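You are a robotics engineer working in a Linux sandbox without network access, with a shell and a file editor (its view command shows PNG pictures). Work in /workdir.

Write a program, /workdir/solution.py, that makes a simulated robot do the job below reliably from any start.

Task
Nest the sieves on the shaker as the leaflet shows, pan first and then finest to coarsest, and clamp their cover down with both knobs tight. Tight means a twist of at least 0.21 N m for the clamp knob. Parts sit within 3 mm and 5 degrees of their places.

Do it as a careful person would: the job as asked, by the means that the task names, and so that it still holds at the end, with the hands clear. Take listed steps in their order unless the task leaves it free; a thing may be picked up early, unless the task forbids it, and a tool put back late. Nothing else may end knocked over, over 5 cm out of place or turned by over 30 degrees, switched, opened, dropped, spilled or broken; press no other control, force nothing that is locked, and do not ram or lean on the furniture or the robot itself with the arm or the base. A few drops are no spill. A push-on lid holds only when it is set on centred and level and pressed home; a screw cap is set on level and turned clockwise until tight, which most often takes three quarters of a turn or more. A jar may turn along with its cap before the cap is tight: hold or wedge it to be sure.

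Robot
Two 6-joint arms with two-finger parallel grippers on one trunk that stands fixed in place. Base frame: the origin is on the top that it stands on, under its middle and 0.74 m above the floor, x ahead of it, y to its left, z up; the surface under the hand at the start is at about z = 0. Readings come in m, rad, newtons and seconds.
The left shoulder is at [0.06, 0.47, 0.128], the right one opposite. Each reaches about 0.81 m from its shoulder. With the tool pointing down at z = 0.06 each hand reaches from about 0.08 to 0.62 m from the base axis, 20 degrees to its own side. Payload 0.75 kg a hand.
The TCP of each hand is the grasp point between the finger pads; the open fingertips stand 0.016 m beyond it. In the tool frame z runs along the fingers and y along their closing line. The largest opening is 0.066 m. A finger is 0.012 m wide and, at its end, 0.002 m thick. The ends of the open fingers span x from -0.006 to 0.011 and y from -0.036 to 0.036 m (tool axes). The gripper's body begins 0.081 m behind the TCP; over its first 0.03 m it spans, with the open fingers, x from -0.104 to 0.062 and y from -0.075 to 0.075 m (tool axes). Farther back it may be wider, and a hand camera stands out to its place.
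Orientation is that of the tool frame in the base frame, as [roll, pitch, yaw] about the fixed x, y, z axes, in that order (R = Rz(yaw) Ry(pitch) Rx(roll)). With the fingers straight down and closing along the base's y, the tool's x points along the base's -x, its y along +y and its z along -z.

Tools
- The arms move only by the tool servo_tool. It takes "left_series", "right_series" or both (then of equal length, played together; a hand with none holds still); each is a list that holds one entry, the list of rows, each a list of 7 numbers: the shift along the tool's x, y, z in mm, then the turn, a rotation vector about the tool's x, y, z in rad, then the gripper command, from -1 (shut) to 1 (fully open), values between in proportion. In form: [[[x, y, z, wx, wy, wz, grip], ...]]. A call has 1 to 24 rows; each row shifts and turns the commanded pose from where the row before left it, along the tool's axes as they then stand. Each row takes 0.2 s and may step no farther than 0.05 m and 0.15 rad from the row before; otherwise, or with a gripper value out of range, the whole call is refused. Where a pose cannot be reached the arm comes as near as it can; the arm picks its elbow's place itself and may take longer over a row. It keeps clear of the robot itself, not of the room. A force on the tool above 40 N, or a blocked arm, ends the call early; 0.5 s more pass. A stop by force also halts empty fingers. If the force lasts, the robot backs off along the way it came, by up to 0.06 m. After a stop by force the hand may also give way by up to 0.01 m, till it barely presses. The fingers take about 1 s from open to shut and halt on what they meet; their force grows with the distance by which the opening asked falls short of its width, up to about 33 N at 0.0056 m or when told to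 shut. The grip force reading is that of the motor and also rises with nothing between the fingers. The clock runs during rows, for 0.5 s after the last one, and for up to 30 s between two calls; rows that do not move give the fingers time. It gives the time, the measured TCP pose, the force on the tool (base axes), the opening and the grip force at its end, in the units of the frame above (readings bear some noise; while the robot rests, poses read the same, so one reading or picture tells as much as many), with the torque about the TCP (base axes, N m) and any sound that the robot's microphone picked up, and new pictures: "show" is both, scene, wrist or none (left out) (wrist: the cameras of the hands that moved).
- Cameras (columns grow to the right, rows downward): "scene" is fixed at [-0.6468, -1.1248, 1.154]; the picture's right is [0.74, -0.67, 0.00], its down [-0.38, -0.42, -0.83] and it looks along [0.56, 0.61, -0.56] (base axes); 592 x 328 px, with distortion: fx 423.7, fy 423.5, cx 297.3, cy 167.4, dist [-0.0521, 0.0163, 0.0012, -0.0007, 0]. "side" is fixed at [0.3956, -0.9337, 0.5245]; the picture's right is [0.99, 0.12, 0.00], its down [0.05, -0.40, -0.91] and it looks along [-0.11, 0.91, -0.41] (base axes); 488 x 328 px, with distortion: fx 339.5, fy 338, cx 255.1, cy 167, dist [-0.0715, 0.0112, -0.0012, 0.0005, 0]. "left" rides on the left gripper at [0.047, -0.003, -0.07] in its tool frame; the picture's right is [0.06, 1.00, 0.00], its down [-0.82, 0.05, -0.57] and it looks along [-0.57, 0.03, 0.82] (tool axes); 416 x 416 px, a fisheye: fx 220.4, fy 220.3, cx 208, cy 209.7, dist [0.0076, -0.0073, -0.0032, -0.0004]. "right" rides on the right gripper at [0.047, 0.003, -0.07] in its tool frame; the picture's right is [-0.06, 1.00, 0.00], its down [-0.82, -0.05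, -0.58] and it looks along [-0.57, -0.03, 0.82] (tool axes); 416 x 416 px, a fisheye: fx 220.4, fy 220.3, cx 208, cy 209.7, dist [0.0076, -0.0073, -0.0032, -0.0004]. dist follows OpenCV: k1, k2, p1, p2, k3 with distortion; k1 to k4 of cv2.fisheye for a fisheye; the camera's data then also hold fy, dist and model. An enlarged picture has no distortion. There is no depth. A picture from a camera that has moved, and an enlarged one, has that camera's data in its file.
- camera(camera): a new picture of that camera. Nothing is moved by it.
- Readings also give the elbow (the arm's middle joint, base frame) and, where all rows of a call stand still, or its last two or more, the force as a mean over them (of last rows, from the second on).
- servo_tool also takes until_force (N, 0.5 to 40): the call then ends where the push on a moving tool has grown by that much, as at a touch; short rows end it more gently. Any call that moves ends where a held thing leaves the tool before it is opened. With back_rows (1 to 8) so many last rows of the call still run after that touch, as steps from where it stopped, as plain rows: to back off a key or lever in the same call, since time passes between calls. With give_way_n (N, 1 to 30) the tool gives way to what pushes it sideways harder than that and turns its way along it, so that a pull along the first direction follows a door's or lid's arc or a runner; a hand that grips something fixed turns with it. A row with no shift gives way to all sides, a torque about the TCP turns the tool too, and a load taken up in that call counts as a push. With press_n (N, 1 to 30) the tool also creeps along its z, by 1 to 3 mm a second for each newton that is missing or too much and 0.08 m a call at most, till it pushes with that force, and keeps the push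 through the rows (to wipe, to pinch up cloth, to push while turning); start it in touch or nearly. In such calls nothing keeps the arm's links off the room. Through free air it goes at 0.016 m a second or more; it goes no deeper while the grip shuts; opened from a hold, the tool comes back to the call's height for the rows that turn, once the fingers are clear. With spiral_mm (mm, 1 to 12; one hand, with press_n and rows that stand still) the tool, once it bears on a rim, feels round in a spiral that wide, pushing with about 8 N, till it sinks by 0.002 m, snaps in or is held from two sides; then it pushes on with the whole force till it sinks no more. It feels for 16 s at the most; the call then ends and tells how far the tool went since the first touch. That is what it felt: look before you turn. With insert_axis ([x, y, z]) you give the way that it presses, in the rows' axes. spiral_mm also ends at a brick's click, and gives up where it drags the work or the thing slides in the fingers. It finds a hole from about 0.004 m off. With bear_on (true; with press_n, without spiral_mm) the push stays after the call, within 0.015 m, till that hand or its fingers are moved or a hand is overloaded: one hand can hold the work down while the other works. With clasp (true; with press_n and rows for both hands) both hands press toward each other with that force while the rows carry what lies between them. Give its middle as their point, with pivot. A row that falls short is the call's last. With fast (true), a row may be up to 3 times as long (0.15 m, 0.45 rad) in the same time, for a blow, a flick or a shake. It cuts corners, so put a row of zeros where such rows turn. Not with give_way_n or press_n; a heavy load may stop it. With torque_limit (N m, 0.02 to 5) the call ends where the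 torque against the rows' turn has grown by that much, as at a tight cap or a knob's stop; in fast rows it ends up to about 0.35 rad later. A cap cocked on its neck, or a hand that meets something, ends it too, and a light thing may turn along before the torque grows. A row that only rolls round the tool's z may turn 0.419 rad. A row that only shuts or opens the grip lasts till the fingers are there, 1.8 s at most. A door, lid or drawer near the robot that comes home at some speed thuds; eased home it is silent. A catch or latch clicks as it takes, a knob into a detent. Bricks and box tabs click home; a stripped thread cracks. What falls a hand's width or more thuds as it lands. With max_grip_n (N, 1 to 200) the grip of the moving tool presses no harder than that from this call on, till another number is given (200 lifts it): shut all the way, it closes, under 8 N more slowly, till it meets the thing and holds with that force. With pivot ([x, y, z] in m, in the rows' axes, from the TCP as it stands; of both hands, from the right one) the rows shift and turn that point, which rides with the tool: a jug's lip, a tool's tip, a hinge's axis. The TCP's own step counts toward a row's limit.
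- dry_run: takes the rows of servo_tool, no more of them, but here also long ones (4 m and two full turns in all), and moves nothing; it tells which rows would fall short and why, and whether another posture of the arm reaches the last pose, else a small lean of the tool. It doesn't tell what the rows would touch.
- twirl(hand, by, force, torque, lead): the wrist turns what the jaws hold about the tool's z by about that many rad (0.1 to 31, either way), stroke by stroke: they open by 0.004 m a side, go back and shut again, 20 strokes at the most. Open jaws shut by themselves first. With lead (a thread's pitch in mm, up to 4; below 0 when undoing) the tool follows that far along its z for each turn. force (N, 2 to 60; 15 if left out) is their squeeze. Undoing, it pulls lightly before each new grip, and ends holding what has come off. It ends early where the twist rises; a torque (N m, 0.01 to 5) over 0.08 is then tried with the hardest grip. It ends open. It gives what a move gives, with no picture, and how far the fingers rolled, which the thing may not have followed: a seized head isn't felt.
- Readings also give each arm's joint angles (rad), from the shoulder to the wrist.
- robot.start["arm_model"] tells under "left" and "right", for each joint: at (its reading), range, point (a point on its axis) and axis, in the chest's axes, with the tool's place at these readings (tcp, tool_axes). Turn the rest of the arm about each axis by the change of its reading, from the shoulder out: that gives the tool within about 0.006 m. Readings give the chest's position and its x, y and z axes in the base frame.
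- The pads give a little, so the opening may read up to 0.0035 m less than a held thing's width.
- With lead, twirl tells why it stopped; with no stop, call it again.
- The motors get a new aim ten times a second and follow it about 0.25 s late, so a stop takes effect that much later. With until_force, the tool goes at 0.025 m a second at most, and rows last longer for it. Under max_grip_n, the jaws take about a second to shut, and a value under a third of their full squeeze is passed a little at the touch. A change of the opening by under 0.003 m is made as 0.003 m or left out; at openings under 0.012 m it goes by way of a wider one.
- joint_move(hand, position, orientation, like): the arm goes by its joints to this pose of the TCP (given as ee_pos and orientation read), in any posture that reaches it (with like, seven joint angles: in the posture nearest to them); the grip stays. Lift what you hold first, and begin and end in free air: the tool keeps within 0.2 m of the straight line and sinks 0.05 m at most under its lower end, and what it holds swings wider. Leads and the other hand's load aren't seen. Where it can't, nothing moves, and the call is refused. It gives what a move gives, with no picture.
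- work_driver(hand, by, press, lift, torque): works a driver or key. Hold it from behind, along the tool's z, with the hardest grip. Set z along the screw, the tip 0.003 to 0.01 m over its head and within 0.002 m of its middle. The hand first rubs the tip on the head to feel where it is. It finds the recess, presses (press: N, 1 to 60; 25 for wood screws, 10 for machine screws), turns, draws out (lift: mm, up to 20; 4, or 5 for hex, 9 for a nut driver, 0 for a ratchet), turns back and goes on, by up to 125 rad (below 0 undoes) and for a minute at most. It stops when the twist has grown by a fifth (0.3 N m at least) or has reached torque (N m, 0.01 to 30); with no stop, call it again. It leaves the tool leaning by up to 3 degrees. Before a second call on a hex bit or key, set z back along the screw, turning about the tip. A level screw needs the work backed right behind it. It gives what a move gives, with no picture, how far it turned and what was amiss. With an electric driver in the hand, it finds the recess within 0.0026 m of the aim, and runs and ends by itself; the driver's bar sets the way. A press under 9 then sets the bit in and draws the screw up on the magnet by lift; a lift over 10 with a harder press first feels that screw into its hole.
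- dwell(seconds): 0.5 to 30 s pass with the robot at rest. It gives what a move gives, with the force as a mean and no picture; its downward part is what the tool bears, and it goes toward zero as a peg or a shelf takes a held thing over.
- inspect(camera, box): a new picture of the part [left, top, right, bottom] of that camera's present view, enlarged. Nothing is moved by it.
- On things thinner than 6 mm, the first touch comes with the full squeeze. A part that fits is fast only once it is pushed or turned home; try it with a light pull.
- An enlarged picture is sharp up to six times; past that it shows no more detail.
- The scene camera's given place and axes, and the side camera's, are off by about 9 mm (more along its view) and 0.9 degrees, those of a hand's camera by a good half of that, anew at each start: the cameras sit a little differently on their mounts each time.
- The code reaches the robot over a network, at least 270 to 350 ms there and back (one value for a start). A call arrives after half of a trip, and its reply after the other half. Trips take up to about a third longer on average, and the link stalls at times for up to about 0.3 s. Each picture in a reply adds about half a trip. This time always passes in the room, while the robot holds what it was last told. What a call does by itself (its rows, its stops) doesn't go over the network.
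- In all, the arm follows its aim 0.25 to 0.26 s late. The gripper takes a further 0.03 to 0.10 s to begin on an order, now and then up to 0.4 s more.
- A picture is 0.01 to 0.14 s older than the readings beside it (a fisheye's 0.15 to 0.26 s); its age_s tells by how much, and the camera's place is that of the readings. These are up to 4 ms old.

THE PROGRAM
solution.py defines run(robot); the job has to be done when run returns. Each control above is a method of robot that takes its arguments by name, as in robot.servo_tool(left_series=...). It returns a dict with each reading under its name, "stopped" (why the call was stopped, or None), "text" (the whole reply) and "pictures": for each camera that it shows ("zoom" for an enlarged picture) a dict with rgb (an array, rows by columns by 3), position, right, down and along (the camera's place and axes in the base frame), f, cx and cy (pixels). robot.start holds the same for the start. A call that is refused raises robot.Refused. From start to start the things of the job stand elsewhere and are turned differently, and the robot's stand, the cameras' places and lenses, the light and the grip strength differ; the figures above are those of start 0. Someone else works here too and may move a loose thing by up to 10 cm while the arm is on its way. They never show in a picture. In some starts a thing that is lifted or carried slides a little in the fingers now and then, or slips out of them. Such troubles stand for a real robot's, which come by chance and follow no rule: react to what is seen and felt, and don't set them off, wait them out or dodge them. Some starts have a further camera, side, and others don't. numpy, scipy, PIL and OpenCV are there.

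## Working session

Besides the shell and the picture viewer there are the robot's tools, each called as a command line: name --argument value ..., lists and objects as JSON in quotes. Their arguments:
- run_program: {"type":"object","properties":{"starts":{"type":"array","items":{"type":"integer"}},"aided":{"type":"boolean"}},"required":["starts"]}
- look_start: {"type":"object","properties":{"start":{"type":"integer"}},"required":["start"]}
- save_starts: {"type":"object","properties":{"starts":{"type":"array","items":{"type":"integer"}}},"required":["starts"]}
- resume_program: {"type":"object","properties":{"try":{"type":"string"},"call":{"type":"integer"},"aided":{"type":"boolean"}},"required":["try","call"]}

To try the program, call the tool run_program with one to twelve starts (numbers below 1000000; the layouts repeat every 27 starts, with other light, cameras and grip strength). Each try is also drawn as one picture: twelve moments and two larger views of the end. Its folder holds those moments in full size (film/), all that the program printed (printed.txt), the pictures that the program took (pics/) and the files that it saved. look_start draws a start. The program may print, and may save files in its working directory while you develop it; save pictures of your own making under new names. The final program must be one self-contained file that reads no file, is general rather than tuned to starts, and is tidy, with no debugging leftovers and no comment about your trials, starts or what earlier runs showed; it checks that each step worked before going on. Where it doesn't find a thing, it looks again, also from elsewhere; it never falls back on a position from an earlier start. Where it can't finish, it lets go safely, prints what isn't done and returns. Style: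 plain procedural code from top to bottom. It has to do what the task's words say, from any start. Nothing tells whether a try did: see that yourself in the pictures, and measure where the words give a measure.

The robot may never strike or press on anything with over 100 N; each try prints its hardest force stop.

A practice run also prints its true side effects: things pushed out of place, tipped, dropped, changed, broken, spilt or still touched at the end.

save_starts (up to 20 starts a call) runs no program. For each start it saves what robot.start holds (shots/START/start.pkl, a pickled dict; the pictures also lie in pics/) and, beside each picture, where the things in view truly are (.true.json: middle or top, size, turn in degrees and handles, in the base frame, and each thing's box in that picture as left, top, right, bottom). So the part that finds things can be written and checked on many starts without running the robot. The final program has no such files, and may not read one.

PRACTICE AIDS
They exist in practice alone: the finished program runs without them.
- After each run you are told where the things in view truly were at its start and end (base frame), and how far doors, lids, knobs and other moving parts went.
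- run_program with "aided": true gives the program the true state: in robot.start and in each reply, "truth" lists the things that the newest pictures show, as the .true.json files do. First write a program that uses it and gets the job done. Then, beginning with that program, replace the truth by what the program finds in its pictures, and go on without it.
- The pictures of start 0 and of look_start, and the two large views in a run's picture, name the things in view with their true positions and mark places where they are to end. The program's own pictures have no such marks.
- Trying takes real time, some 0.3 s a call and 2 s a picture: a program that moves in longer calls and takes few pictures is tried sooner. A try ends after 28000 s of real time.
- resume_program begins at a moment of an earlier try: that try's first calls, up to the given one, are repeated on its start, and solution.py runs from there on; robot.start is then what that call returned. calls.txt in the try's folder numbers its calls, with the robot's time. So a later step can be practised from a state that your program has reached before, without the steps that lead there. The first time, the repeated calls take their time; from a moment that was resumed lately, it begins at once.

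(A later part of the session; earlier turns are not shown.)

```bash
cd /workdir && cat src/e_room.py src/f_move.py
```

```text
# ---------------------------------------------------------------- keeping clear

OPEN = 0.066
PARKED = np.array([0.0, -0.4, 1.75, 0, 1.6, 0])
# Spheres that cover the hand, in mm: x, y, z in the tool frame and radius. A finger's y counts from its pad.
FINGER = np.array([(2, 2, 11, 5.5)] + [(1.5 + side * x, y, z, r) for x, y, z, r in (
    (4.5, 5, 2, 6.5), (7, 8, -9, 9), (10, 11, -24, 12.5), (14, 13, -42, 15), (10, 15, -62, 17)) for side in (1, -1)]) / 1000
PALM = np.array([(x, y, -85, 18) for x in (-10, 10) for y in (-58, -35, -12, 12, 35, 58)]
                + [(50, 0, -79, 15), (-98, -9, -113, 25), (-98, 9, -113, 25), (-66, 0, -120, 26), (-14, 0, -114, 33),
                   (0, 0, -150, 44), (0, 0, -175, 42), (0, 0, -200, 45)]) / 1000
# Those that cover the forearm: how far from the elbow, how far along the wrist's pitch axis, and radius.
ARM = np.array([(along, 0, 52) for along in (0, 45, 90, 125, 160)]
               + [(along, side, 35) for along in (200, 230, 260) for side in (-27, 27)]) / 1000
# Upright blocks that cover each thing, in mm: x, y, half length, half width, rounding, top.
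BLOCKS = {"sieve": [(0, 0, 0, 0, 51, 30)], "pan": [(0, 0, 0, 0, 51, 30)], "knob": [(0, 0, 0, 0, 15, 21)],
          "cover": [(0, 0, 0, 0, 51, 9), (0, 0, 0, 0, 9, 29)], "bar": [(0, 0, 96, 18, 0, 12)],
          "shaker": [(0, 0, 80, 110, 0, 49), (0, 0, 62, 94, 0, 65), (0, 0, 0, 0, 54, 73),
                     (0, 80, 0, 0, 4, 240), (0, -80, 0, 0, 4, 240)]}


def load_spheres(name):
    """Spheres that cover a carried thing, in its own axes."""
    a = np.arange(16) * np.pi / 8
    if name == "bar":
        return np.array([(x, y, 0.006, 0.009) for x in np.linspace(-0.088, 0.088, 12) for y in (-0.01, 0.01)])
    if kind_of(name) == "knob":
        return np.array([(0, 0, 0.012, 0.015)])
    return np.stack([0.043 * np.cos(a), 0.043 * np.sin(a), 0 * a + 0.009, 0 * a + 0.009], 1)


def body(hand, q, opening, load=None):
    """Middles and radii of spheres that cover hand, load and forearm; the fingertips' come first."""
    finger = FINGER + [0, opening / 2, 0, 0]
    spheres = [np.hstack([finger, finger * [1, -1, 1, 1]]).reshape(-1, 4), PALM]
    if load:
        own = load_spheres(load["name"])
        spheres.append(np.hstack([own[:, :3] @ load["R"].T + load["p"], own[:, 3:]]))
    spheres = np.vstack(spheres)
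    elbow, wrist, R = chain(hand, q)
    middles = (wrist + R[..., 2] * HAND)[..., None, :] + spheres[:, :3] @ np.swapaxes(R, -1, -2)
    axes = np.stack([unit(wrist - elbow), (R @ rz(-q[..., 5]))[..., 1]], -2)
    return np.concatenate([middles, elbow[..., None, :] + ARM[:, :2] @ axes], -2), np.append(spheres[:, 3], ARM[:, 2])


def obstacles(cell, skip=(), floor=0.0):
    """The room and the things in it as blocks: x, y, heading, half length, half width, rounding, top, slant."""
    x, y, _ = cell.things["shaker"]["p"]
    table, post = (0, 0, 0, 2, 2, 0, floor, 0), (0, 0, 0, 0, 0, 0.055, 1, 0)
    walls = [(x + 0.85, 0, 0, 0.5, 2, 0, 1, 0), (0, y + 1.15, 0, 2, 0.5, 0, 1, 0)]
    mounts = [(*shoulder[:2], 0, 0, 0, 0.102, 0.26, 0) for shoulder in SHOULDER.values()]
    blocks = [table, post, *walls, *mounts, (*cell.leaflet + [0.15, 0.25], 0, 0.15, 0.25, 0, 0.27, 0.72)]
    for name, thing in cell.things.items():
        if name not in skip:
            for dx, dy, length, width, rounding, top in np.array(BLOCKS[kind_of(name)]) / 1000:
                middle = thing["p"] + thing["R"] @ [dx, dy, 0]
                blocks.append((*middle[:2], heading(thing["R"][:, 0]), length, width, rounding, thing["p"][2] + top, 0))
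    return np.array(blocks)


def distance(blocks, points):
    """Distance from each point to the nearest block, up to 0.15 m; below zero inside it."""
    px, py, pz = np.ascontiguousarray(points.reshape(-1, 3).T)
    nearest = np.full(len(px), 0.15)
    for x, y, turn, length, width, rounding, top, slant in blocks:
        reach = np.hypot(length, width) + rounding + 0.15 + slant * top
        near = np.flatnonzero((pz - top < nearest) & (np.abs(px - x) < reach) & (np.abs(py - y) < reach))
        dx, dy, above = px[near] - x - slant * pz[near], py[near] - y, pz[near] - top
        a = (np.abs(dx * np.cos(turn) + dy * np.sin(turn)) - length) / np.hypot(1, slant)
        b = np.abs(dy * np.cos(turn) - dx * np.sin(turn)) - width
        nearest[near] = np.minimum(nearest[near], outside(outside(a, b) - rounding, above))
    return nearest.reshape(points.shape[:-1])


def outside(a, b):
    """The distance from a corner, given the distances from its two faces."""
    return np.where((a > 0) & (b > 0), np.sqrt(a * a + b * b), np.maximum(a, b))


def other(hand):
    return HANDS[1 - HANDS.index(hand)]


def joints(cell, hand):
    """The true joint angles."""
    return cell.arm[hand].q + cell.errors[hand][:6]


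def clearance(cell, hand, q, opening, load=None, grasping=None):
    """The free gap round the arm at these true joint angles; below zero also where a joint is out of range.

    On its way the arm keeps above the height of the loose things; grasping a thing, its fingertips may go low."""
    middles, radii = body(hand, q, opening, load)
    if grasping:
        middles[..., :10, 2] += 0.02
    gaps = distance(obstacles(cell, [grasping], 0 if grasping else 0.03), middles) - radii
    theirs = body(other(hand), mirrored(other(hand), PARKED), OPEN)[0]
    low, high = theirs.min(0) - 0.08, theirs.max(0) + 0.08
    apart = np.maximum(low - middles, middles - high).max(-1) - radii
    in_range = slack(hand, q - cell.errors[hand][:6]) > min(0.008, slack(hand, cell.arm[hand].q) - 0.005)
    return np.where(in_range, np.minimum(gaps - cell.caution * (radii > 0.03), apart).min(-1), -1)


def between(a, b, step):
    return np.linspace(a, b, int(np.ceil(np.abs(b - a).max() / step)) + 1)


def route(cell, ends, samples, to_joints, gap, toll):
    """The cheapest chain of free straight legs from one end to the other by way of some samples, as joint angles."""
    at_ends = gap(to_joints(ends)) - 0.002
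    if at_ends.min() < -0.5:
        raise Trouble("out of reach")

    def spare(states):
        """The gap beyond the one that is needed, which is smaller near a cramped end."""
        away = np.linalg.norm(states[:, None] - ends, axis=2)
        return gap(to_joints(states)) - (at_ends + 0.15 * (away - 0.02).clip(0)).min(1).clip(None, 0.015)

    nodes = [ends, samples[spare(samples) > 0.01][:250]]
    for end in ends[at_ends < 0.015]:
        near = end + cell.random.normal(size=(400, len(end))) * cell.random.uniform(0.015, 0.06, (400, 1))
        nodes.append(near[spare(near) > 0.004][:40])
    nodes = np.vstack(nodes)
    cost = np.linalg.norm(nodes[:, None] - nodes, axis=2) * (toll(nodes)[:, None] + toll(nodes)) + 0.03
    legs = {}
    for _ in range(1500):
        total, previous = dijkstra(cost, indices=1, return_predecessors=True)
        if not np.isfinite(total[0]):
            break
        order = [0]
        while order[-1] != 1:
            order.append(previous[order[-1]])
        pairs = list(zip(order, order[1:]))
        for i, j in sorted(set(pairs) - set(legs), key=min):
            states = between(nodes[i], nodes[j], 0.006)
            legs[i, j] = to_joints(states)
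            if (spare(states) < 0).any() or np.abs(np.diff(legs[i, j], axis=0)).max(initial=0) > 0.15:
                cost[i, j] = cost[j, i] = np.inf
                break
        else:
            return [legs[pair] for pair in pairs]
    raise Trouble("no free path")


JOINT_REACH = np.array([0.5, 0.5, 0.4, 0.2, 0.2, 0.12])


def moving_gap(cell, hand, q):
    """The free gap round the arm on its way, with its load or with open fingers."""
    arm = cell.arm[hand]
    return clearance(cell, hand, q, arm.width if arm.load else OPEN, arm.load)


def free_route(cell, hand, goal):
    """A path by the joints to these true angles."""
    ends = np.array([joints(cell, hand), goal])
    samples = ends[0] + cell.random.random((900, 1)) * (ends[1] - ends[0])
    samples += cell.random.normal(size=(900, 6)) * [0.3, 0.25, 0.3, 0.4, 0.35, 0.4] + [0, -0.15, 0, 0, 0, 0]
    return route(cell, ends * JOINT_REACH, samples * JOINT_REACH, lambda s: s / JOINT_REACH,
                 lambda q: moving_gap(cell, hand, q), lambda s: np.ones(len(s)))


def level_route(cell, hand, p, R):
    """A low path on which the load stays level, to this tool pose."""
    here, turned = forward(hand, joints(cell, hand))
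    change = inverse(hand, p, R) - joints(cell, hand)
    turn = change[0] - change[5] + wrap(heading(R[:, 1]) - heading(turned[:, 1]) - change[0] + change[5])
    ends = np.array([[*here, 0], [*p, 0.1 * turn]])
    samples = ends[0] + cell.random.random((1500, 1)) * (ends[1] - ends[0])
    samples += cell.random.normal(size=(1500, 4)) * [0.09, 0.09, 0.06, 0.04]
    return route(cell, ends, samples, lambda s: inverse(hand, s[:, :3], rz(s[:, 3] / 0.1 - turn) @ R),
                 lambda q: moving_gap(cell, hand, q), lambda s: 0.3 + 6 * s[:, 2].clip(0))


# ---------------------------------------------------------------- moving

def note(cell, reply):
    """Keep the readings of a reply."""
    for hand, arm in cell.arm.items():
        if hand + "_joint angles" in reply:
            arm.q = inverse(hand, *read_pose(reply, hand))
            arm.width = reply[hand + "_gripper_width"]
            arm.force, arm.torque = np.array(reply[hand + "_force"]), np.array(reply[hand + "_wrist_torque"])
    return reply


def tool(cell, hand):
    """The true pose of the tool."""
    return forward(hand, joints(cell, hand))


def friction(q):
    """By how much each joint's aim must lead it: a share for its weight, and one toward the way it moves."""
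    weight = 0.021 * np.sin(q[1] + BEND) + 0.01 * np.sin(q[1] + q[2])
    return (np.array([0, -weight, -0.0095, 0, -0.003, 0]),
            np.array([0.004, 0.0065 + 0.28 * abs(weight), 0.0095, 0.004, 0.004, 0.005]))


def shorten(hand, first, aims):
    """Split the steps between aims that would be too long for one row."""
    out = []
    for a, b in zip([first, *aims], aims):
        (p0, R0), (p1, R1) = forward(hand, a), forward(hand, b)
        count = int(max(np.linalg.norm(p1 - p0) / 0.046, np.linalg.norm(rotvec(R1 @ R0.T)) / 0.138)) + 1
        out.extend(np.linspace(a, b, count + 1)[1:])
    return out


def send(cell, hand, aims, strict=True, **options):
    """Run the arm through these aims, given as joint readings. Tells whether it ran them all.

    A new opening of the fingers gets a row of its own first. If strict, a stop is trouble."""
    arm, rows = cell.arm[hand], []
    aims = [arm.aim] * (arm.opening != arm.sent) + shorten(hand, arm.aim, aims)
    p0, R0 = forward(hand, arm.aim)
    for p, R in zip(*forward(hand, np.array(aims))):
        rows.append([*(R0.T @ (p - p0) * 1000).tolist(), *rotvec(R0.T @ R).tolist(), 2 * arm.opening / OPEN - 1])
        p0, R0 = p, R
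    arm.sent = arm.opening
    for first in range(0, len(rows), 24):
        reply = note(cell, cell.robot.servo_tool(**{hand + "_series": [rows[first:first + 24]]}, **options))
        remarks = [key for key in reply if "out of reach" in key or "leant on" in key]
        if any("leant on" in remark for remark in remarks):
            cell.caution = min(cell.caution + 0.005, 0.02)
        if reply["stopped"] or remarks:
            arm.aim, arm.lost = arm.q, True
            if strict:
                raise Trouble(f"the {hand} arm fell short: {reply['stopped'] or remarks[0]}")
            return False
    arm.aim = aims[-1]
    return True


def jump(cell, hand, q):
    """Go by the joints to these readings, which also makes the aim known again."""
    arm, (p, R) = cell.arm[hand], forward(hand, q)
    arm.side = np.sign(q - arm.q) * (np.abs(q - arm.q) > 0.04)
    orientation = Rotation.from_matrix(R).as_euler("xyz")
    note(cell, cell.robot.joint_move(hand=hand, position=p.tolist(), orientation=orientation.tolist()))
    arm.aim, arm.lost = q, False


def relax(cell, hand):
    """Aim the arm at where it is."""
    jump(cell, hand, cell.arm[hand].q + friction(cell.arm[hand].q)[0])


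def follow(cell, hand, legs, step=0.028, trim=0.0, **options):
    """Follow legs of true joint angles in rows of this length, leading each joint by its friction.

    Up to trim of the error that the joints now show is made up for as well."""
    arm, aims = cell.arm[hand], []
    if arm.lost:
        relax(cell, hand)
        trim = 0.0
    last, (lead, band) = arm.q, friction(arm.q)
    bias = (arm.aim - arm.q - lead - band * arm.side).clip(-trim, trim)
    for leg in legs:
        p, R = forward(hand, leg)
        turned = Rotation.from_matrix(R[1:] @ np.swapaxes(R[:-1], 1, 2)).magnitude() if len(leg) > 1 else []
        rows = np.cumsum([0, *np.maximum(np.linalg.norm(np.diff(p, axis=0), axis=1), np.multiply(turned, 0.28)) / step])
        for at in np.linspace(0, rows[-1], max(int(np.ceil(rows[-1])), 1) + 1)[1:]:
            q = np.array([np.interp(at, rows, column) for column in leg.T]) - cell.errors[hand][:6]
            moves = np.abs(q - last) > 0.002
            arm.side, last = np.where(moves, np.sign(q - last), arm.side), np.where(moves, q, last)
            lead, band = friction(q)
            aims.append(q + lead + band * arm.side + bias)
    return send(cell, hand, aims, **options)


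def line(cell, hand, p, R, step=0.015, trim=0.015):
    """Move the tool straight to a pose."""
    p0, R0 = tool(cell, hand)
    share = np.linspace(0, 1, 25)[:, None]
    turns = Rotation.from_rotvec(share * rotvec(R @ R0.T)).as_matrix()
    leg = inverse(hand, p0 + share * (p - p0), turns @ R0)
    if slack(hand, leg[-1] - cell.errors[hand][:6]) < -0.008:
        raise Trouble("out of reach")
    follow(cell, hand, [leg], step, trim)


def rise(cell, hand, height, step=0.008):
    """Move the tool straight up, as far as the arm's reach allows."""
    p, R = tool(cell, hand)
    tops = p + np.linspace(0, height, 11)[:, None] * UP
    within = slack(hand, inverse(hand, tops, R) - cell.errors[hand][:6]) > 0
    if within.any():
        line(cell, hand, tops[within][-1], R, step, 0.0)


def settle(cell, hand, p, R, points, within, height=0.002, lean=0.025, tries=6):
    """Work off the last error of the tool's pose, with the small joints where they can do it.

    within bounds the level error of these points of the tool frame, height their mean height and lean the turn."""
    arm, goal = cell.arm[hand], p + points @ R.T

    def miss(q):
        at, turned = forward(hand, q)
        off = goal - at - points @ turned.T
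        return np.concatenate([off[:, :2].ravel() / within / len(off) ** 0.5, [off[:, 2].mean() / height],
                               rotvec(R @ turned.T) / lean])

    def size(error):
        return max(np.linalg.norm(error[:-4]), abs(error[-4]), np.linalg.norm(error[-3:]))

    for _ in range(tries):
        q = joints(cell, hand)
        error = miss(q)
        DEBUG.setdefault("settle", []).append(float(round(size(error), 1)))
        if size(error) < 1:
            return
        J = np.stack([error - miss(q + step) for step in np.eye(6) * 1e-6], 1) / 1e-6
        for used in ([3, 4, 5], [2, 3, 4, 5], [0, 3, 4, 5], [0, 2, 3, 4, 5], [1, 2, 3, 4, 5], [0, 1, 2, 3, 4, 5]):
            change = np.zeros(6)
            change[used] = np.linalg.solve(J[:, used].T @ J[:, used] + 300 * np.eye(len(used)), J[:, used].T @ error)
            if size(error - J @ change) < 0.8:
                break
        side = np.where(np.abs(change) > 0.001, np.sign(change), arm.side)
        aim = arm.aim + 0.8 * change.clip(-0.03, 0.03) * (side * change > 0) + 0.6 * friction(q)[1] * (side - arm.side)
        arm.side = side
        send(cell, hand, [aim] * 3)


def set_opening(cell, hand, opening):
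    arm = cell.arm[hand]
    arm.opening = opening
    send(cell, hand, [arm.aim], strict=False)


def travel(cell, hand, goal):
    """Take the empty hand to these true joint angles. Only one arm is out at a time."""
    park(cell, other(hand))
    arm = cell.arm[hand]
    arm.parked = False
    follow(cell, hand, free_route(cell, hand, goal))


def park(cell, hand):
    arm = cell.arm[hand]
    if not arm.parked:
        follow(cell, hand, free_route(cell, hand, mirrored(hand, PARKED)))
        arm.parked = True


# ---------------------------------------------------------------- looking

def snapshot(cell, hand):
    """A picture from a hand's camera, once the arm has come to rest."""
    note(cell, cell.robot.dwell(seconds=0.5))
    view = make_view(hand, cell.mount[hand], cell.robot.camera(camera=hand)["pictures"][hand])
    return develop(view, cell.tint[hand]) if hand in cell.tint else view


def close_up(cell, view, point, radius):
    """An enlarged picture of a point that the present wide view shows."""
    place, axes = eye(view, cell.errors[view["hand"]])
    half = int(np.clip(view["f"] * radius / np.linalg.norm(point - place), 35, 150))
    u, v = np.clip(lens(view, (point - place) @ axes), half + 1, len(view["rgb"]) - half - 2).astype(int).tolist()
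    picture = cell.robot.inspect(camera=view["hand"], box=[u - half, v - half, u + half, v + half])["pictures"]["zoom"]
    return develop(make_view(view["hand"], view["mount"], picture), cell.tint[view["hand"]])


def viewpoints(cell, hand, point, count, far, low, skip=()):
    """Well spread, free postures from which a hand's camera sees a point: up to that far, from above that angle."""
    (offset, _), random, drawn = cell.mount[hand], cell.random.uniform, 3000
    toward = leaning(random(-np.pi, np.pi, drawn), np.pi / 2 - random(low, low + 1.1, drawn).clip(None, 1.5))
    places = point - toward[..., 2] * random(far - 0.09, far, (drawn, 1))
    R = toward @ rz(random(-1.2, 1.2, drawn)) @ ry(random(-0.05, 0.25, drawn))
    q = inverse(hand, places - R @ offset, R)
    usable = (slack(hand, q) > 0.15) & (q[:, 2] > 0.9)
    q, places = q[usable], places[usable]
    rays = places[:, None] + (point - places)[:, None] * np.linspace(0, 0.85, 20)[:, None]
    usable = (clearance(cell, hand, q, OPEN) > 0.03) & (distance(obstacles(cell, skip), rays).min(1) > 0.003)
    q, marks = q[usable], np.hstack([places, 0.06 * q])[usable]
    chosen = [np.linalg.norm(q - joints(cell, hand), axis=1).argmin()] if len(q) and count else []
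    while 0 < len(chosen) < count:
        chosen.append(np.linalg.norm(marks[:, None] - marks[chosen], axis=2).min(1).argmax())
    return q[chosen]


SURVEY = np.array([[-0.29, -0.44, 2.17, 0.57, 1.36, -1.02], [0.55, -0.06, 1.32, -0.28, 2.02, -1.19],
                   [0.68, 0.23, 1.02, 0.26, 1.47, -0.8], [1.19, -0.29, 1.7, -0.13, 1.95, 0.07],
                   [1.0, 0.0, 1.24, 0.35, 1.68, 1.17], [1.01, -0.27, 1.74, 0.27, 1.73, 1.33],
                   [0.59, -0.26, 1.63, 0.37, 1.88, 0.66], [0.3, 0.21, 0.97, 0.31, 2.08, 0.83]])
KNOBS = ("knob 1", "knob 2")
LOOSE = ("bar",) + SIEVES + ("cover", "pan") + KNOBS
LEAST_LIKENESS = {"bar": 0.45, "sieve": 0.07, "cover": 0.3, "pan": 0.45, "knob": 0.5, "shaker": 0.45}
SEEN = 0.42
NEARLY_THERE = np.diag([0.004, 0.004, 0.001, 0.005, 0.005, 0.03])
UNSURE = np.diag([0.003, 0.003, 0.003, 0.07, 0.07, 0.03])


def convincing(thing):
    return thing["match"] > 0.43 and thing["likeness"] > LEAST_LIKENESS[kind_of(thing["name"])]


def find_leaflet(views, errors, things):
    """The near right corner of the leaflet's foot: the paper is the largest patch that is bluer than the table."""
    blue = blend([overhead(v, errors[v["hand"]], 0.005) for v in views], lambda F: F[..., 2])
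    beyond = GRID - things["shaker"]["p"]
    paper = (blue > 0.07) & uncovered(things.values()) & (beyond[..., 0] > 0) & (np.abs(beyond[..., 1] - 0.3) < 0.3)
    paper = cv2.morphologyEx(paper.astype(np.uint8), cv2.MORPH_OPEN, np.ones((5, 5), np.uint8))
    labels = cv2.connectedComponents(paper)[1]
    patch = GRID[labels == np.bincount(labels.ravel(), minlength=2)[1:].argmax() + 1]
    if len(patch) < 500:
        raise Trouble("the leaflet was not found")
    x = np.percentile(patch[:, 0], 0.5)
    return np.array([x, patch[patch[:, 0] < x + 0.06, 1].min()]) - 0.005


def survey(cell):
    """Look the table over with both hands; find the things and the arms' errors."""
    views = []
    for hand in HANDS:
        taken = []
        for q in SURVEY:
            jump(cell, hand, mirrored(hand, q))
            taken.append(snapshot(cell, hand))
        jump(cell, hand, mirrored(hand, PARKED))
        cell.tint[hand] = table_tint(taken)
        views += [develop(view, cell.tint[hand]) for view in taken]
    cell.errors = rough_errors(views)
    for names, windows in ((LOOSE[:6], [4, 3, 2, 1.5]), (("shaker",) + LOOSE[6:], [2, 1.5, 1.2, 1])):
        for name in names:
            cell.things[name] = search(views, cell.errors, name, uncovered(cell.things.values()))
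        calibrate(views, list(cell.things.values()), cell.errors, windows)
    cell.leaflet = find_leaflet(views, cell.errors, cell.things)
    return views


def study_shaker(cell, views):
    """Look closely at the shaker from several sides, to know it and the arms' errors best where it counts."""
    shaker = cell.things["shaker"]
    for hand in HANDS:
        for q in viewpoints(cell, hand, shaker["p"] + 0.13 * UP, 3, 0.26, 0.1, ["shaker"]):
            travel(cell, hand, q)
            view = snapshot(cell, hand)
            views += [view, close_up(cell, view, shaker["p"] + 0.07 * UP, 0.065)]
    calibrate(views, list(cell.things.values()), cell.errors, [2, 1.5, 1.2, 1, 1, 1])
    for name in LOOSE:
        thing = fit(views, cell.errors, cell.things[name], [1.2])
        log("survey", name, thing["p"][:2], round(thing["likeness"], 2), round(thing["match"], 2))
        if not convincing(thing):
            forget(cell, name)


def forget(cell, name):
    """Note that a thing is no longer where it was thought to be."""
    cell.missing[name] = cell.things.pop(name)


def look_round(cell, name, guess):
    """Measure a thing that is near this pose, from two sides. Gives None if it is not seen there."""
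    views = []
    for hand in sorted(HANDS, key=lambda h: cell.arm[h].parked):
        for q in viewpoints(cell, hand, guess["p"] + 0.01 * UP, 2 - len(views), 0.22, 0.5, [name]):
            travel(cell, hand, q)
            views.append(snapshot(cell, hand))
    seen = refit(views, cell.errors, guess, 2.5 * UNSURE, 60) if views else dict(guess, match=0)
    log("   round", name, ((seen["p"] - guess["p"]) * 1e3).round(1), "lean %.1f" % np.degrees(lean(seen)), round(seen["match"], 2))
    keep(cell, views, [seen])
    return seen if seen["match"] > SEEN else None


def look_on_table(cell, name, spot):
    """Find a thing on the table: first round a spot, then everywhere. Gives None if it is not found."""
    hands, views = sorted(HANDS, key=lambda hand: np.linalg.norm(spot - SHOULDER[hand])), []
    rounds = [(hand, viewpoints(cell, hand, spot + 0.02 * UP, 2, 0.33, 0.7), 0.17) for hand in hands]
    for hand in hands:
        postures = mirrored(hand, SURVEY)
        rounds.append((hand, postures[clearance(cell, hand, postures, OPEN) > 0.02], 1))
    for hand, postures, radius in rounds:
        for q in postures:
            travel(cell, hand, q)
            views.append(snapshot(cell, hand))
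        if len(postures):
            free = uncovered(cell.things.values()) & (np.linalg.norm(GRID - spot, axis=2) < radius)
            thing = search(views, cell.errors, name, free)
            log("   look_for", name, thing["p"], round(thing["likeness"], 2), round(thing["match"], 2))
            keep(cell, views[-len(postures):][:2], [thing])
            if convincing(thing):
                return thing
    return None


def find_missing(cell):
    """Look again for each thing whose place is not known, also up on the shaker if it was last there."""
    for name, last in list(cell.missing.items()):
        thing = None
        if np.linalg.norm((last["p"] - cell.things["shaker"]["p"])[:2]) < 0.1 and last["p"][2] > 0.05:
            thing = look_round(cell, name, last)
        thing = thing or look_on_table(cell, name, last["p"] * [1, 1, 0])
        if not thing:
            raise Trouble(f"the {name} was not found")
        cell.things[name] = thing
        del cell.missing[name]
```

```bash
cd /workdir && cat src/g_carry.py
```

```text
# ---------------------------------------------------------------- picking and carrying

PAD = np.array([0.0025, 0, 0.009])
# Where the pads meet each thing, in its own axes, and how wide the fingers are opened for it.
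RIM_GRIPS = [(0, 0.0487, 0.0235), (0, -0.0487, 0.0235)], 0.026
GRIPS = {"sieve": RIM_GRIPS, "pan": RIM_GRIPS, "cover": ([(0, 0, 0.021)], 0.04), "knob": ([(0, 0, 0.0145)], 0.044),
         "bar": ([(x, 0, 0.011) for x in (-0.07, -0.05, -0.03, 0, 0.03, 0.05, 0.07)], 0.049)}
TILTS = np.radians(np.arange(-45, 51, 5))


def compose(a, b):
    """The pose b, given in the frame a, as seen from outside. Each may be one pose or many."""
    return a[0] + (a[1] @ b[0][..., None])[..., 0], a[1] @ b[1]


def invert(a):
    return -a[1].T @ a[0], a[1].T


def pose(thing):
    return thing["p"], thing["R"]


def holds(name):
    """Ways to hold a thing: poses of the tool in its axes, how well each is liked, and which are steady.

    The others, the bar by an end or a knob askew, only serve to get a thing out of a cramped place."""
    ways = [(*point, tilt, 0) for point in GRIPS[kind_of(name)][0] for tilt in TILTS]
    if name in KNOBS:
        ways += [(0, 0, 0.0145 + 0.009 * abs(roll), tilt, roll) for roll in (-0.4, -0.22, 0.22, 0.4) for tilt in TILTS[7:18]]
    points, tilts, rolls = np.array(ways)[:, :3], *np.array(ways)[:, 3:].T
    R = Rotation.from_rotvec(np.outer(rolls, [1, 0, 0])).as_matrix() @ leaning(0 * tilts, tilts)
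    liking = (1 - 0.45 * np.abs(tilts - 0.45) - 3 * (tilts - 0.72).clip(0)) * (1 - 150 * points[:, 0] ** 2 - abs(rolls))
    return (points - R @ PAD, R), liking, (np.abs(points[:, 0]) < 0.04) & (rolls == 0)


def turned_holds(name, hold):
    """A hold, or many, in all the turns about the thing's upright axis that come to the same."""
    turns = rz(np.radians(np.arange(0, 360, {"bar": 180, "knob": 5}.get(kind_of(name), 10))))
    return compose((np.zeros(3), turns), (hold[0][..., None, :], hold[1][..., None, :, :]))


def ease(cell, hand, name, p, R, height):
    """How roomy and how well within reach these tool poses are, also when raised; zero where they won't do."""
    merit = np.full(p.shape[:-1], 0.03)
    for lifted, opening in ((height, OPEN), (0, GRIPS[kind_of(name)][1])):
        q = inverse(hand, p + lifted * UP, R)
        merit = np.minimum(merit, 0.1 * slack(hand, q - cell.errors[hand][:6]) - 0.0015)
        live = merit > 0
        gap = clearance(cell, hand, q[live], opening, grasping=name)
        merit[live] = np.minimum(merit[live], np.maximum(gap - 0.002, 0.2 * (gap + 0.004)))
    return merit.clip(0) * (1 - 0.1 * (np.abs(q[..., 5]) - 1.2).clip(0) - 0.7 * (1.1 - q[..., 2]).clip(0, 1))


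def access(cell, name, place):
    """The ease of each hold on a thing at this pose, by hand, hold and turn."""
    ways, liking, steady = holds(name)
    p, R = compose(place, turned_holds(name, ways))
    if place[0][2] > 0.05:
        liking = liking * steady
    return np.array([ease(cell, hand, name, p, R, 0.04) for hand in HANDS]) * liking[:, None]


def link(a, b):
    """For each hand and hold, how well it serves at two places with this access."""
    a, b = a.max(2), b.max(2)
    return np.minimum(a, b) * (1 + 10 * (a + b))


def free_spots(cell, name, count):
    """Poses on the open table, within the arms' reach, where a thing can be set down."""
    spots = cell.random.uniform([0.12, -0.5, 0.004], [0.55, 0.5, 0.004], (1500, 3))
    size = {"bar": 0.1, "knob": 0.03}.get(kind_of(name), 0.055)
    room = distance(obstacles(cell, [name])[1:], spots) - size
    spots = spots[room > min(0.04, np.percentile(room, 90))][:count] * [1, 1, 0]
    return [(spot, rz(cell.random.uniform(0, np.pi))) for spot in spots]


def plan(cell, name, goal):
    """The hand and hold with which to take a thing, and a stop on the table if no hold serves well all the way."""
    here, there = access(cell, name, pose(cell.things[name])), access(cell, name, goal)
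    merits, stop = link(here, there), None
    best = 1.7 * merits.max()
    if merits.max() < 0.012:
        for spot in free_spots(cell, name, 60 if name == "bar" else 25):
            midway = access(cell, name, spot)
            first, second = link(here, midway), link(midway, there).max()
            merit = min(first.max(), second) + 0.01 * second
            if merit > best and second > 1.7 * link(here, there).max():
                best, merits, stop = merit, first, spot
    if merits.max() <= 0:
        raise Trouble(f"the {name} is out of reach")
    k, way = np.unravel_index(merits.argmax(), merits.shape)
    p, R = turned_holds(name, holds(name)[0])
    turn = here[k, way].argmax()
    log(name, HANDS[k], "merit %.4f" % merits.max(), "tilt", np.degrees(np.arcsin(holds(name)[0][1][way][0, 2])).round(), "stop", stop and stop[0], "call", cell.robot.n)
    return HANDS[k], (p[way, turn], R[way, turn]), stop


def in_the_way(cell, name):
    """The loose thing, if any, that keeps the hands from this one."""
    thing = cell.things[name]
    best, culprit = 2 * access(cell, name, pose(thing)).max() + 0.002, None
    if best > 0.01:
        return None
    for near in list(cell.things.values()):
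        if near["name"] not in (name, "shaker") and near["p"][2] < 0.02 and np.linalg.norm(near["p"] - thing["p"]) < 0.25:
            del cell.things[near["name"]]
            merit = access(cell, name, pose(thing)).max()
            cell.things[near["name"]] = near
            if merit > best and access(cell, near["name"], pose(near)).max() > 0:
                best, culprit = merit, near["name"]
    return culprit


def move_aside(cell, name, away_from):
    """Set a thing down in the open, where it is easy to take again."""
    here = access(cell, name, pose(cell.things[name]))
    spots = [spot for spot in free_spots(cell, name, 30) if np.linalg.norm(spot[0] - away_from) > 0.22]
    if not spots:
        raise Trouble(f"there is no room for the {name}")
    easy = [access(cell, name, spot) for spot in spots]
    goal = spots[np.argmax([link(here, there).max() * there.max((1, 2)).sum() for there in easy])]
    hand, hold, stop = plan(cell, name, goal)
    pick(cell, hand, name, hold)
    set_down(cell, hand, stop or goal)


def check_place(cell, hand, name):
    """Measure where a thing stands, from the hand above it."""
    view, thing = snapshot(cell, hand), cell.things[name]
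    seen = refit([view], cell.errors, thing, UNSURE if thing["p"][2] > 0.005 else NEARLY_THERE)
    log("   hover", name, ((seen["p"] - thing["p"]) * 1e3).round(1), round(seen["match"], 2), seen["count"])
    keep(cell, [view], [seen])
    if seen["match"] < SEEN:
        forget(cell, name)
        raise Trouble(f"the {name} is not where it was")
    cell.things[name] = seen


def load_pose(cell, hand):
    """The load as a thing in the room."""
    load = cell.arm[hand].load
    p, R = compose(tool(cell, hand), pose(load))
    return dict(load, p=p, R=R)


def in_fingers(cell, hand, slide, swing):
    """How far the load may be off its guess if it can slide between the pads and swing about them."""
    p, R = tool(cell, hand)
    lever = load_pose(cell, hand)["p"] - p - R @ PAD
    turns = R * [0.025, swing, 0.025]
    return np.block([[R * [slide, 0.0012, slide], np.cross(turns.T, lever).T], [np.zeros((3, 3)), turns]])


def measure_load(cell, hand):
    """Measure how the load sits in the fingers. Gives the view."""
    arm, view = cell.arm[hand], snapshot(cell, hand)
    guess, views = load_pose(cell, hand), [view]
    if guess["name"] in KNOBS:
        views = [unmasked(view), unmasked(close_up(cell, view, guess["p"] + 0.012 * UP, 0.024))]
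    seen = refit(views, cell.errors, guess, in_fingers(cell, hand, 0.0025, 0.06))
    if seen["match"] < 0.7:
        slid = refit(views, cell.errors, guess, in_fingers(cell, hand, 0.007, 0.25), 60)
        seen = slid if slid["match"] > seen["match"] + 0.05 else seen
    log("   load", ((seen["p"] - guess["p"]) * 1e3).round(1), "turn", np.degrees(rotvec(seen["R"] @ guess["R"].T)).round(1), round(seen["match"], 2), seen["count"], "width", arm.width)
    keep(cell, views, [seen])
    if seen["match"] < SEEN or arm.width < 0.0005:
        raise Trouble(f"the {guess['name']} is not seen in the fingers")
    p, R = compose(invert(tool(cell, hand)), pose(seen))
    arm.load = dict(name=seen["name"], p=p, R=R)
    return view


def pick(cell, hand, name, hold):
    arm = cell.arm[hand]
    p, R = compose(pose(cell.things[name]), hold)
    arm.opening = OPEN
    travel(cell, hand, inverse(hand, p + 0.04 * UP, R))
    check_place(cell, hand, name)
    p, R = compose(pose(cell.things[name]), hold)
    arm.opening = GRIPS[kind_of(name)][1]
    line(cell, hand, p + 0.022 * UP, R, 0.01)
    settle(cell, hand, p + 0.022 * UP, R, PAD[None], 0.002, 0.003)
    line(cell, hand, p, R, 0.006)
    settle(cell, hand, p, R, PAD[None], 0.0015, 0.0015, tries=4)
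    set_opening(cell, hand, 0)
    p, R = compose(invert(tool(cell, hand)), pose(cell.things.pop(name)))
    arm.load = dict(name=name, p=p, R=R)
    rise(cell, hand, 0.04)
    measure_load(cell, hand)


def holding_at(cell, hand, p, R):
    """The tool pose that brings the load to this pose."""
    return compose((p, R), invert(pose(cell.arm[hand].load)))


def carry(cell, hand, goal, height):
    """Carry the load to this height above a pose, or a turn of it that comes to the same. Gives the pose taken.

    It stays level on the way unless there is no such path."""
    load = cell.arm[hand].load
    p, R = compose(goal, turned_holds(load["name"], invert(pose(load))))
    merits = ease(cell, hand, load["name"], p, R, height)
    merits *= 1 - 0.03 * np.abs(inverse(hand, p, R) - joints(cell, hand)).sum(1)
    best = np.argsort(-merits)[:min(3, (merits > 0).sum())]
    for level, k in [(level, k) for level in (True, False) for k in best]:
        above = p[k] + height * UP, R[k]
        try:
            legs = level_route(cell, hand, *above) if level else free_route(cell, hand, inverse(hand, *above))
        except Trouble:
            continue
        if not level: log("   not level")
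        follow(cell, hand, legs, 0.02)
        return compose((p[k], R[k]), pose(load))
    raise Trouble(f"the {load['name']} cannot be set there as it is held")


def lower_to(cell, hand, p, R, step, within=None, **bounds):
    """Bring the load straight to a pose, to within so much if that is given."""
    line(cell, hand, *holding_at(cell, hand, p, R), step)
    if within:
        load = cell.arm[hand].load
        ends = np.outer((1, -1), load["R"][:, 0]) * (ROD_APART if load["name"] == "bar" else 0)
        settle(cell, hand, *holding_at(cell, hand, p, R), load["p"] + ends, within, **bounds)


def release(cell, hand):
    """Let go of the load where it is, and lift the fingers clear."""
    arm, thing = cell.arm[hand], load_pose(cell, hand)
    arm.load, cell.things[thing["name"]] = None, thing
    set_opening(cell, hand, GRIPS[kind_of(thing["name"])][1])
    rise(cell, hand, 0.038)
    arm.opening = OPEN


def set_down(cell, hand, spot):
    """Set the load on the table."""
    name = cell.arm[hand].load["name"]
    p, R = carry(cell, hand, spot, 0.04)
    measure_load(cell, hand)
    lower_to(cell, hand, p + 0.01 * UP, R, 0.008)
    lower_to(cell, hand, p - 0.002 * UP, R, 0.003)
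    release(cell, hand)
    cell.things[name].update(p=cell.things[name]["p"] * [1, 1, 0], R=R)


def unload(cell, hand):
    """Set the load on the table, at the nearest roomy spot that it can be carried to."""
    load = cell.arm[hand].load
    spots, ways = free_spots(cell, load["name"], 150), turned_holds(load["name"], invert(pose(load)))
    merits = [min(ease(cell, hand, load["name"], *compose(spot, ways), 0.04).max(), 0.02)
              - 0.01 * np.linalg.norm(spot[0] - tool(cell, hand)[0]) for spot in spots]
    set_down(cell, hand, spots[cell.random.choice(np.argsort(merits)[-4:])])


def recover(cell):
    """Get the hand that is out empty and clear of the things round it."""
    for hand, arm in cell.arm.items():
        if arm.parked:
            continue
        note(cell, cell.robot.dwell(seconds=1.0))
        if arm.load and arm.width < 0.0005:
            name = arm.load["name"]
            cell.things[name], arm.load = load_pose(cell, hand), None
            forget(cell, name)
        if arm.load:
            rise(cell, hand, 0.03)
            unload(cell, hand)
        else:
            set_opening(cell, hand, max(arm.opening, min(arm.width + 0.02, OPEN)))
            rise(cell, hand, 0.04)
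            arm.opening = OPEN


def bring(cell, name, goal, seat):
    """Take a thing toward its goal. seat does the last part; tells whether the thing then sits right."""
    find_missing(cell)
    culprit = in_the_way(cell, name)
    if culprit:
        log("in the way", culprit)
        move_aside(cell, culprit, cell.things[name]["p"])
    hand, hold, stop = plan(cell, name, goal)
    pick(cell, hand, name, hold)
    if stop:
        set_down(cell, hand, stop)
        return False
    return seat(cell, hand, goal)
```

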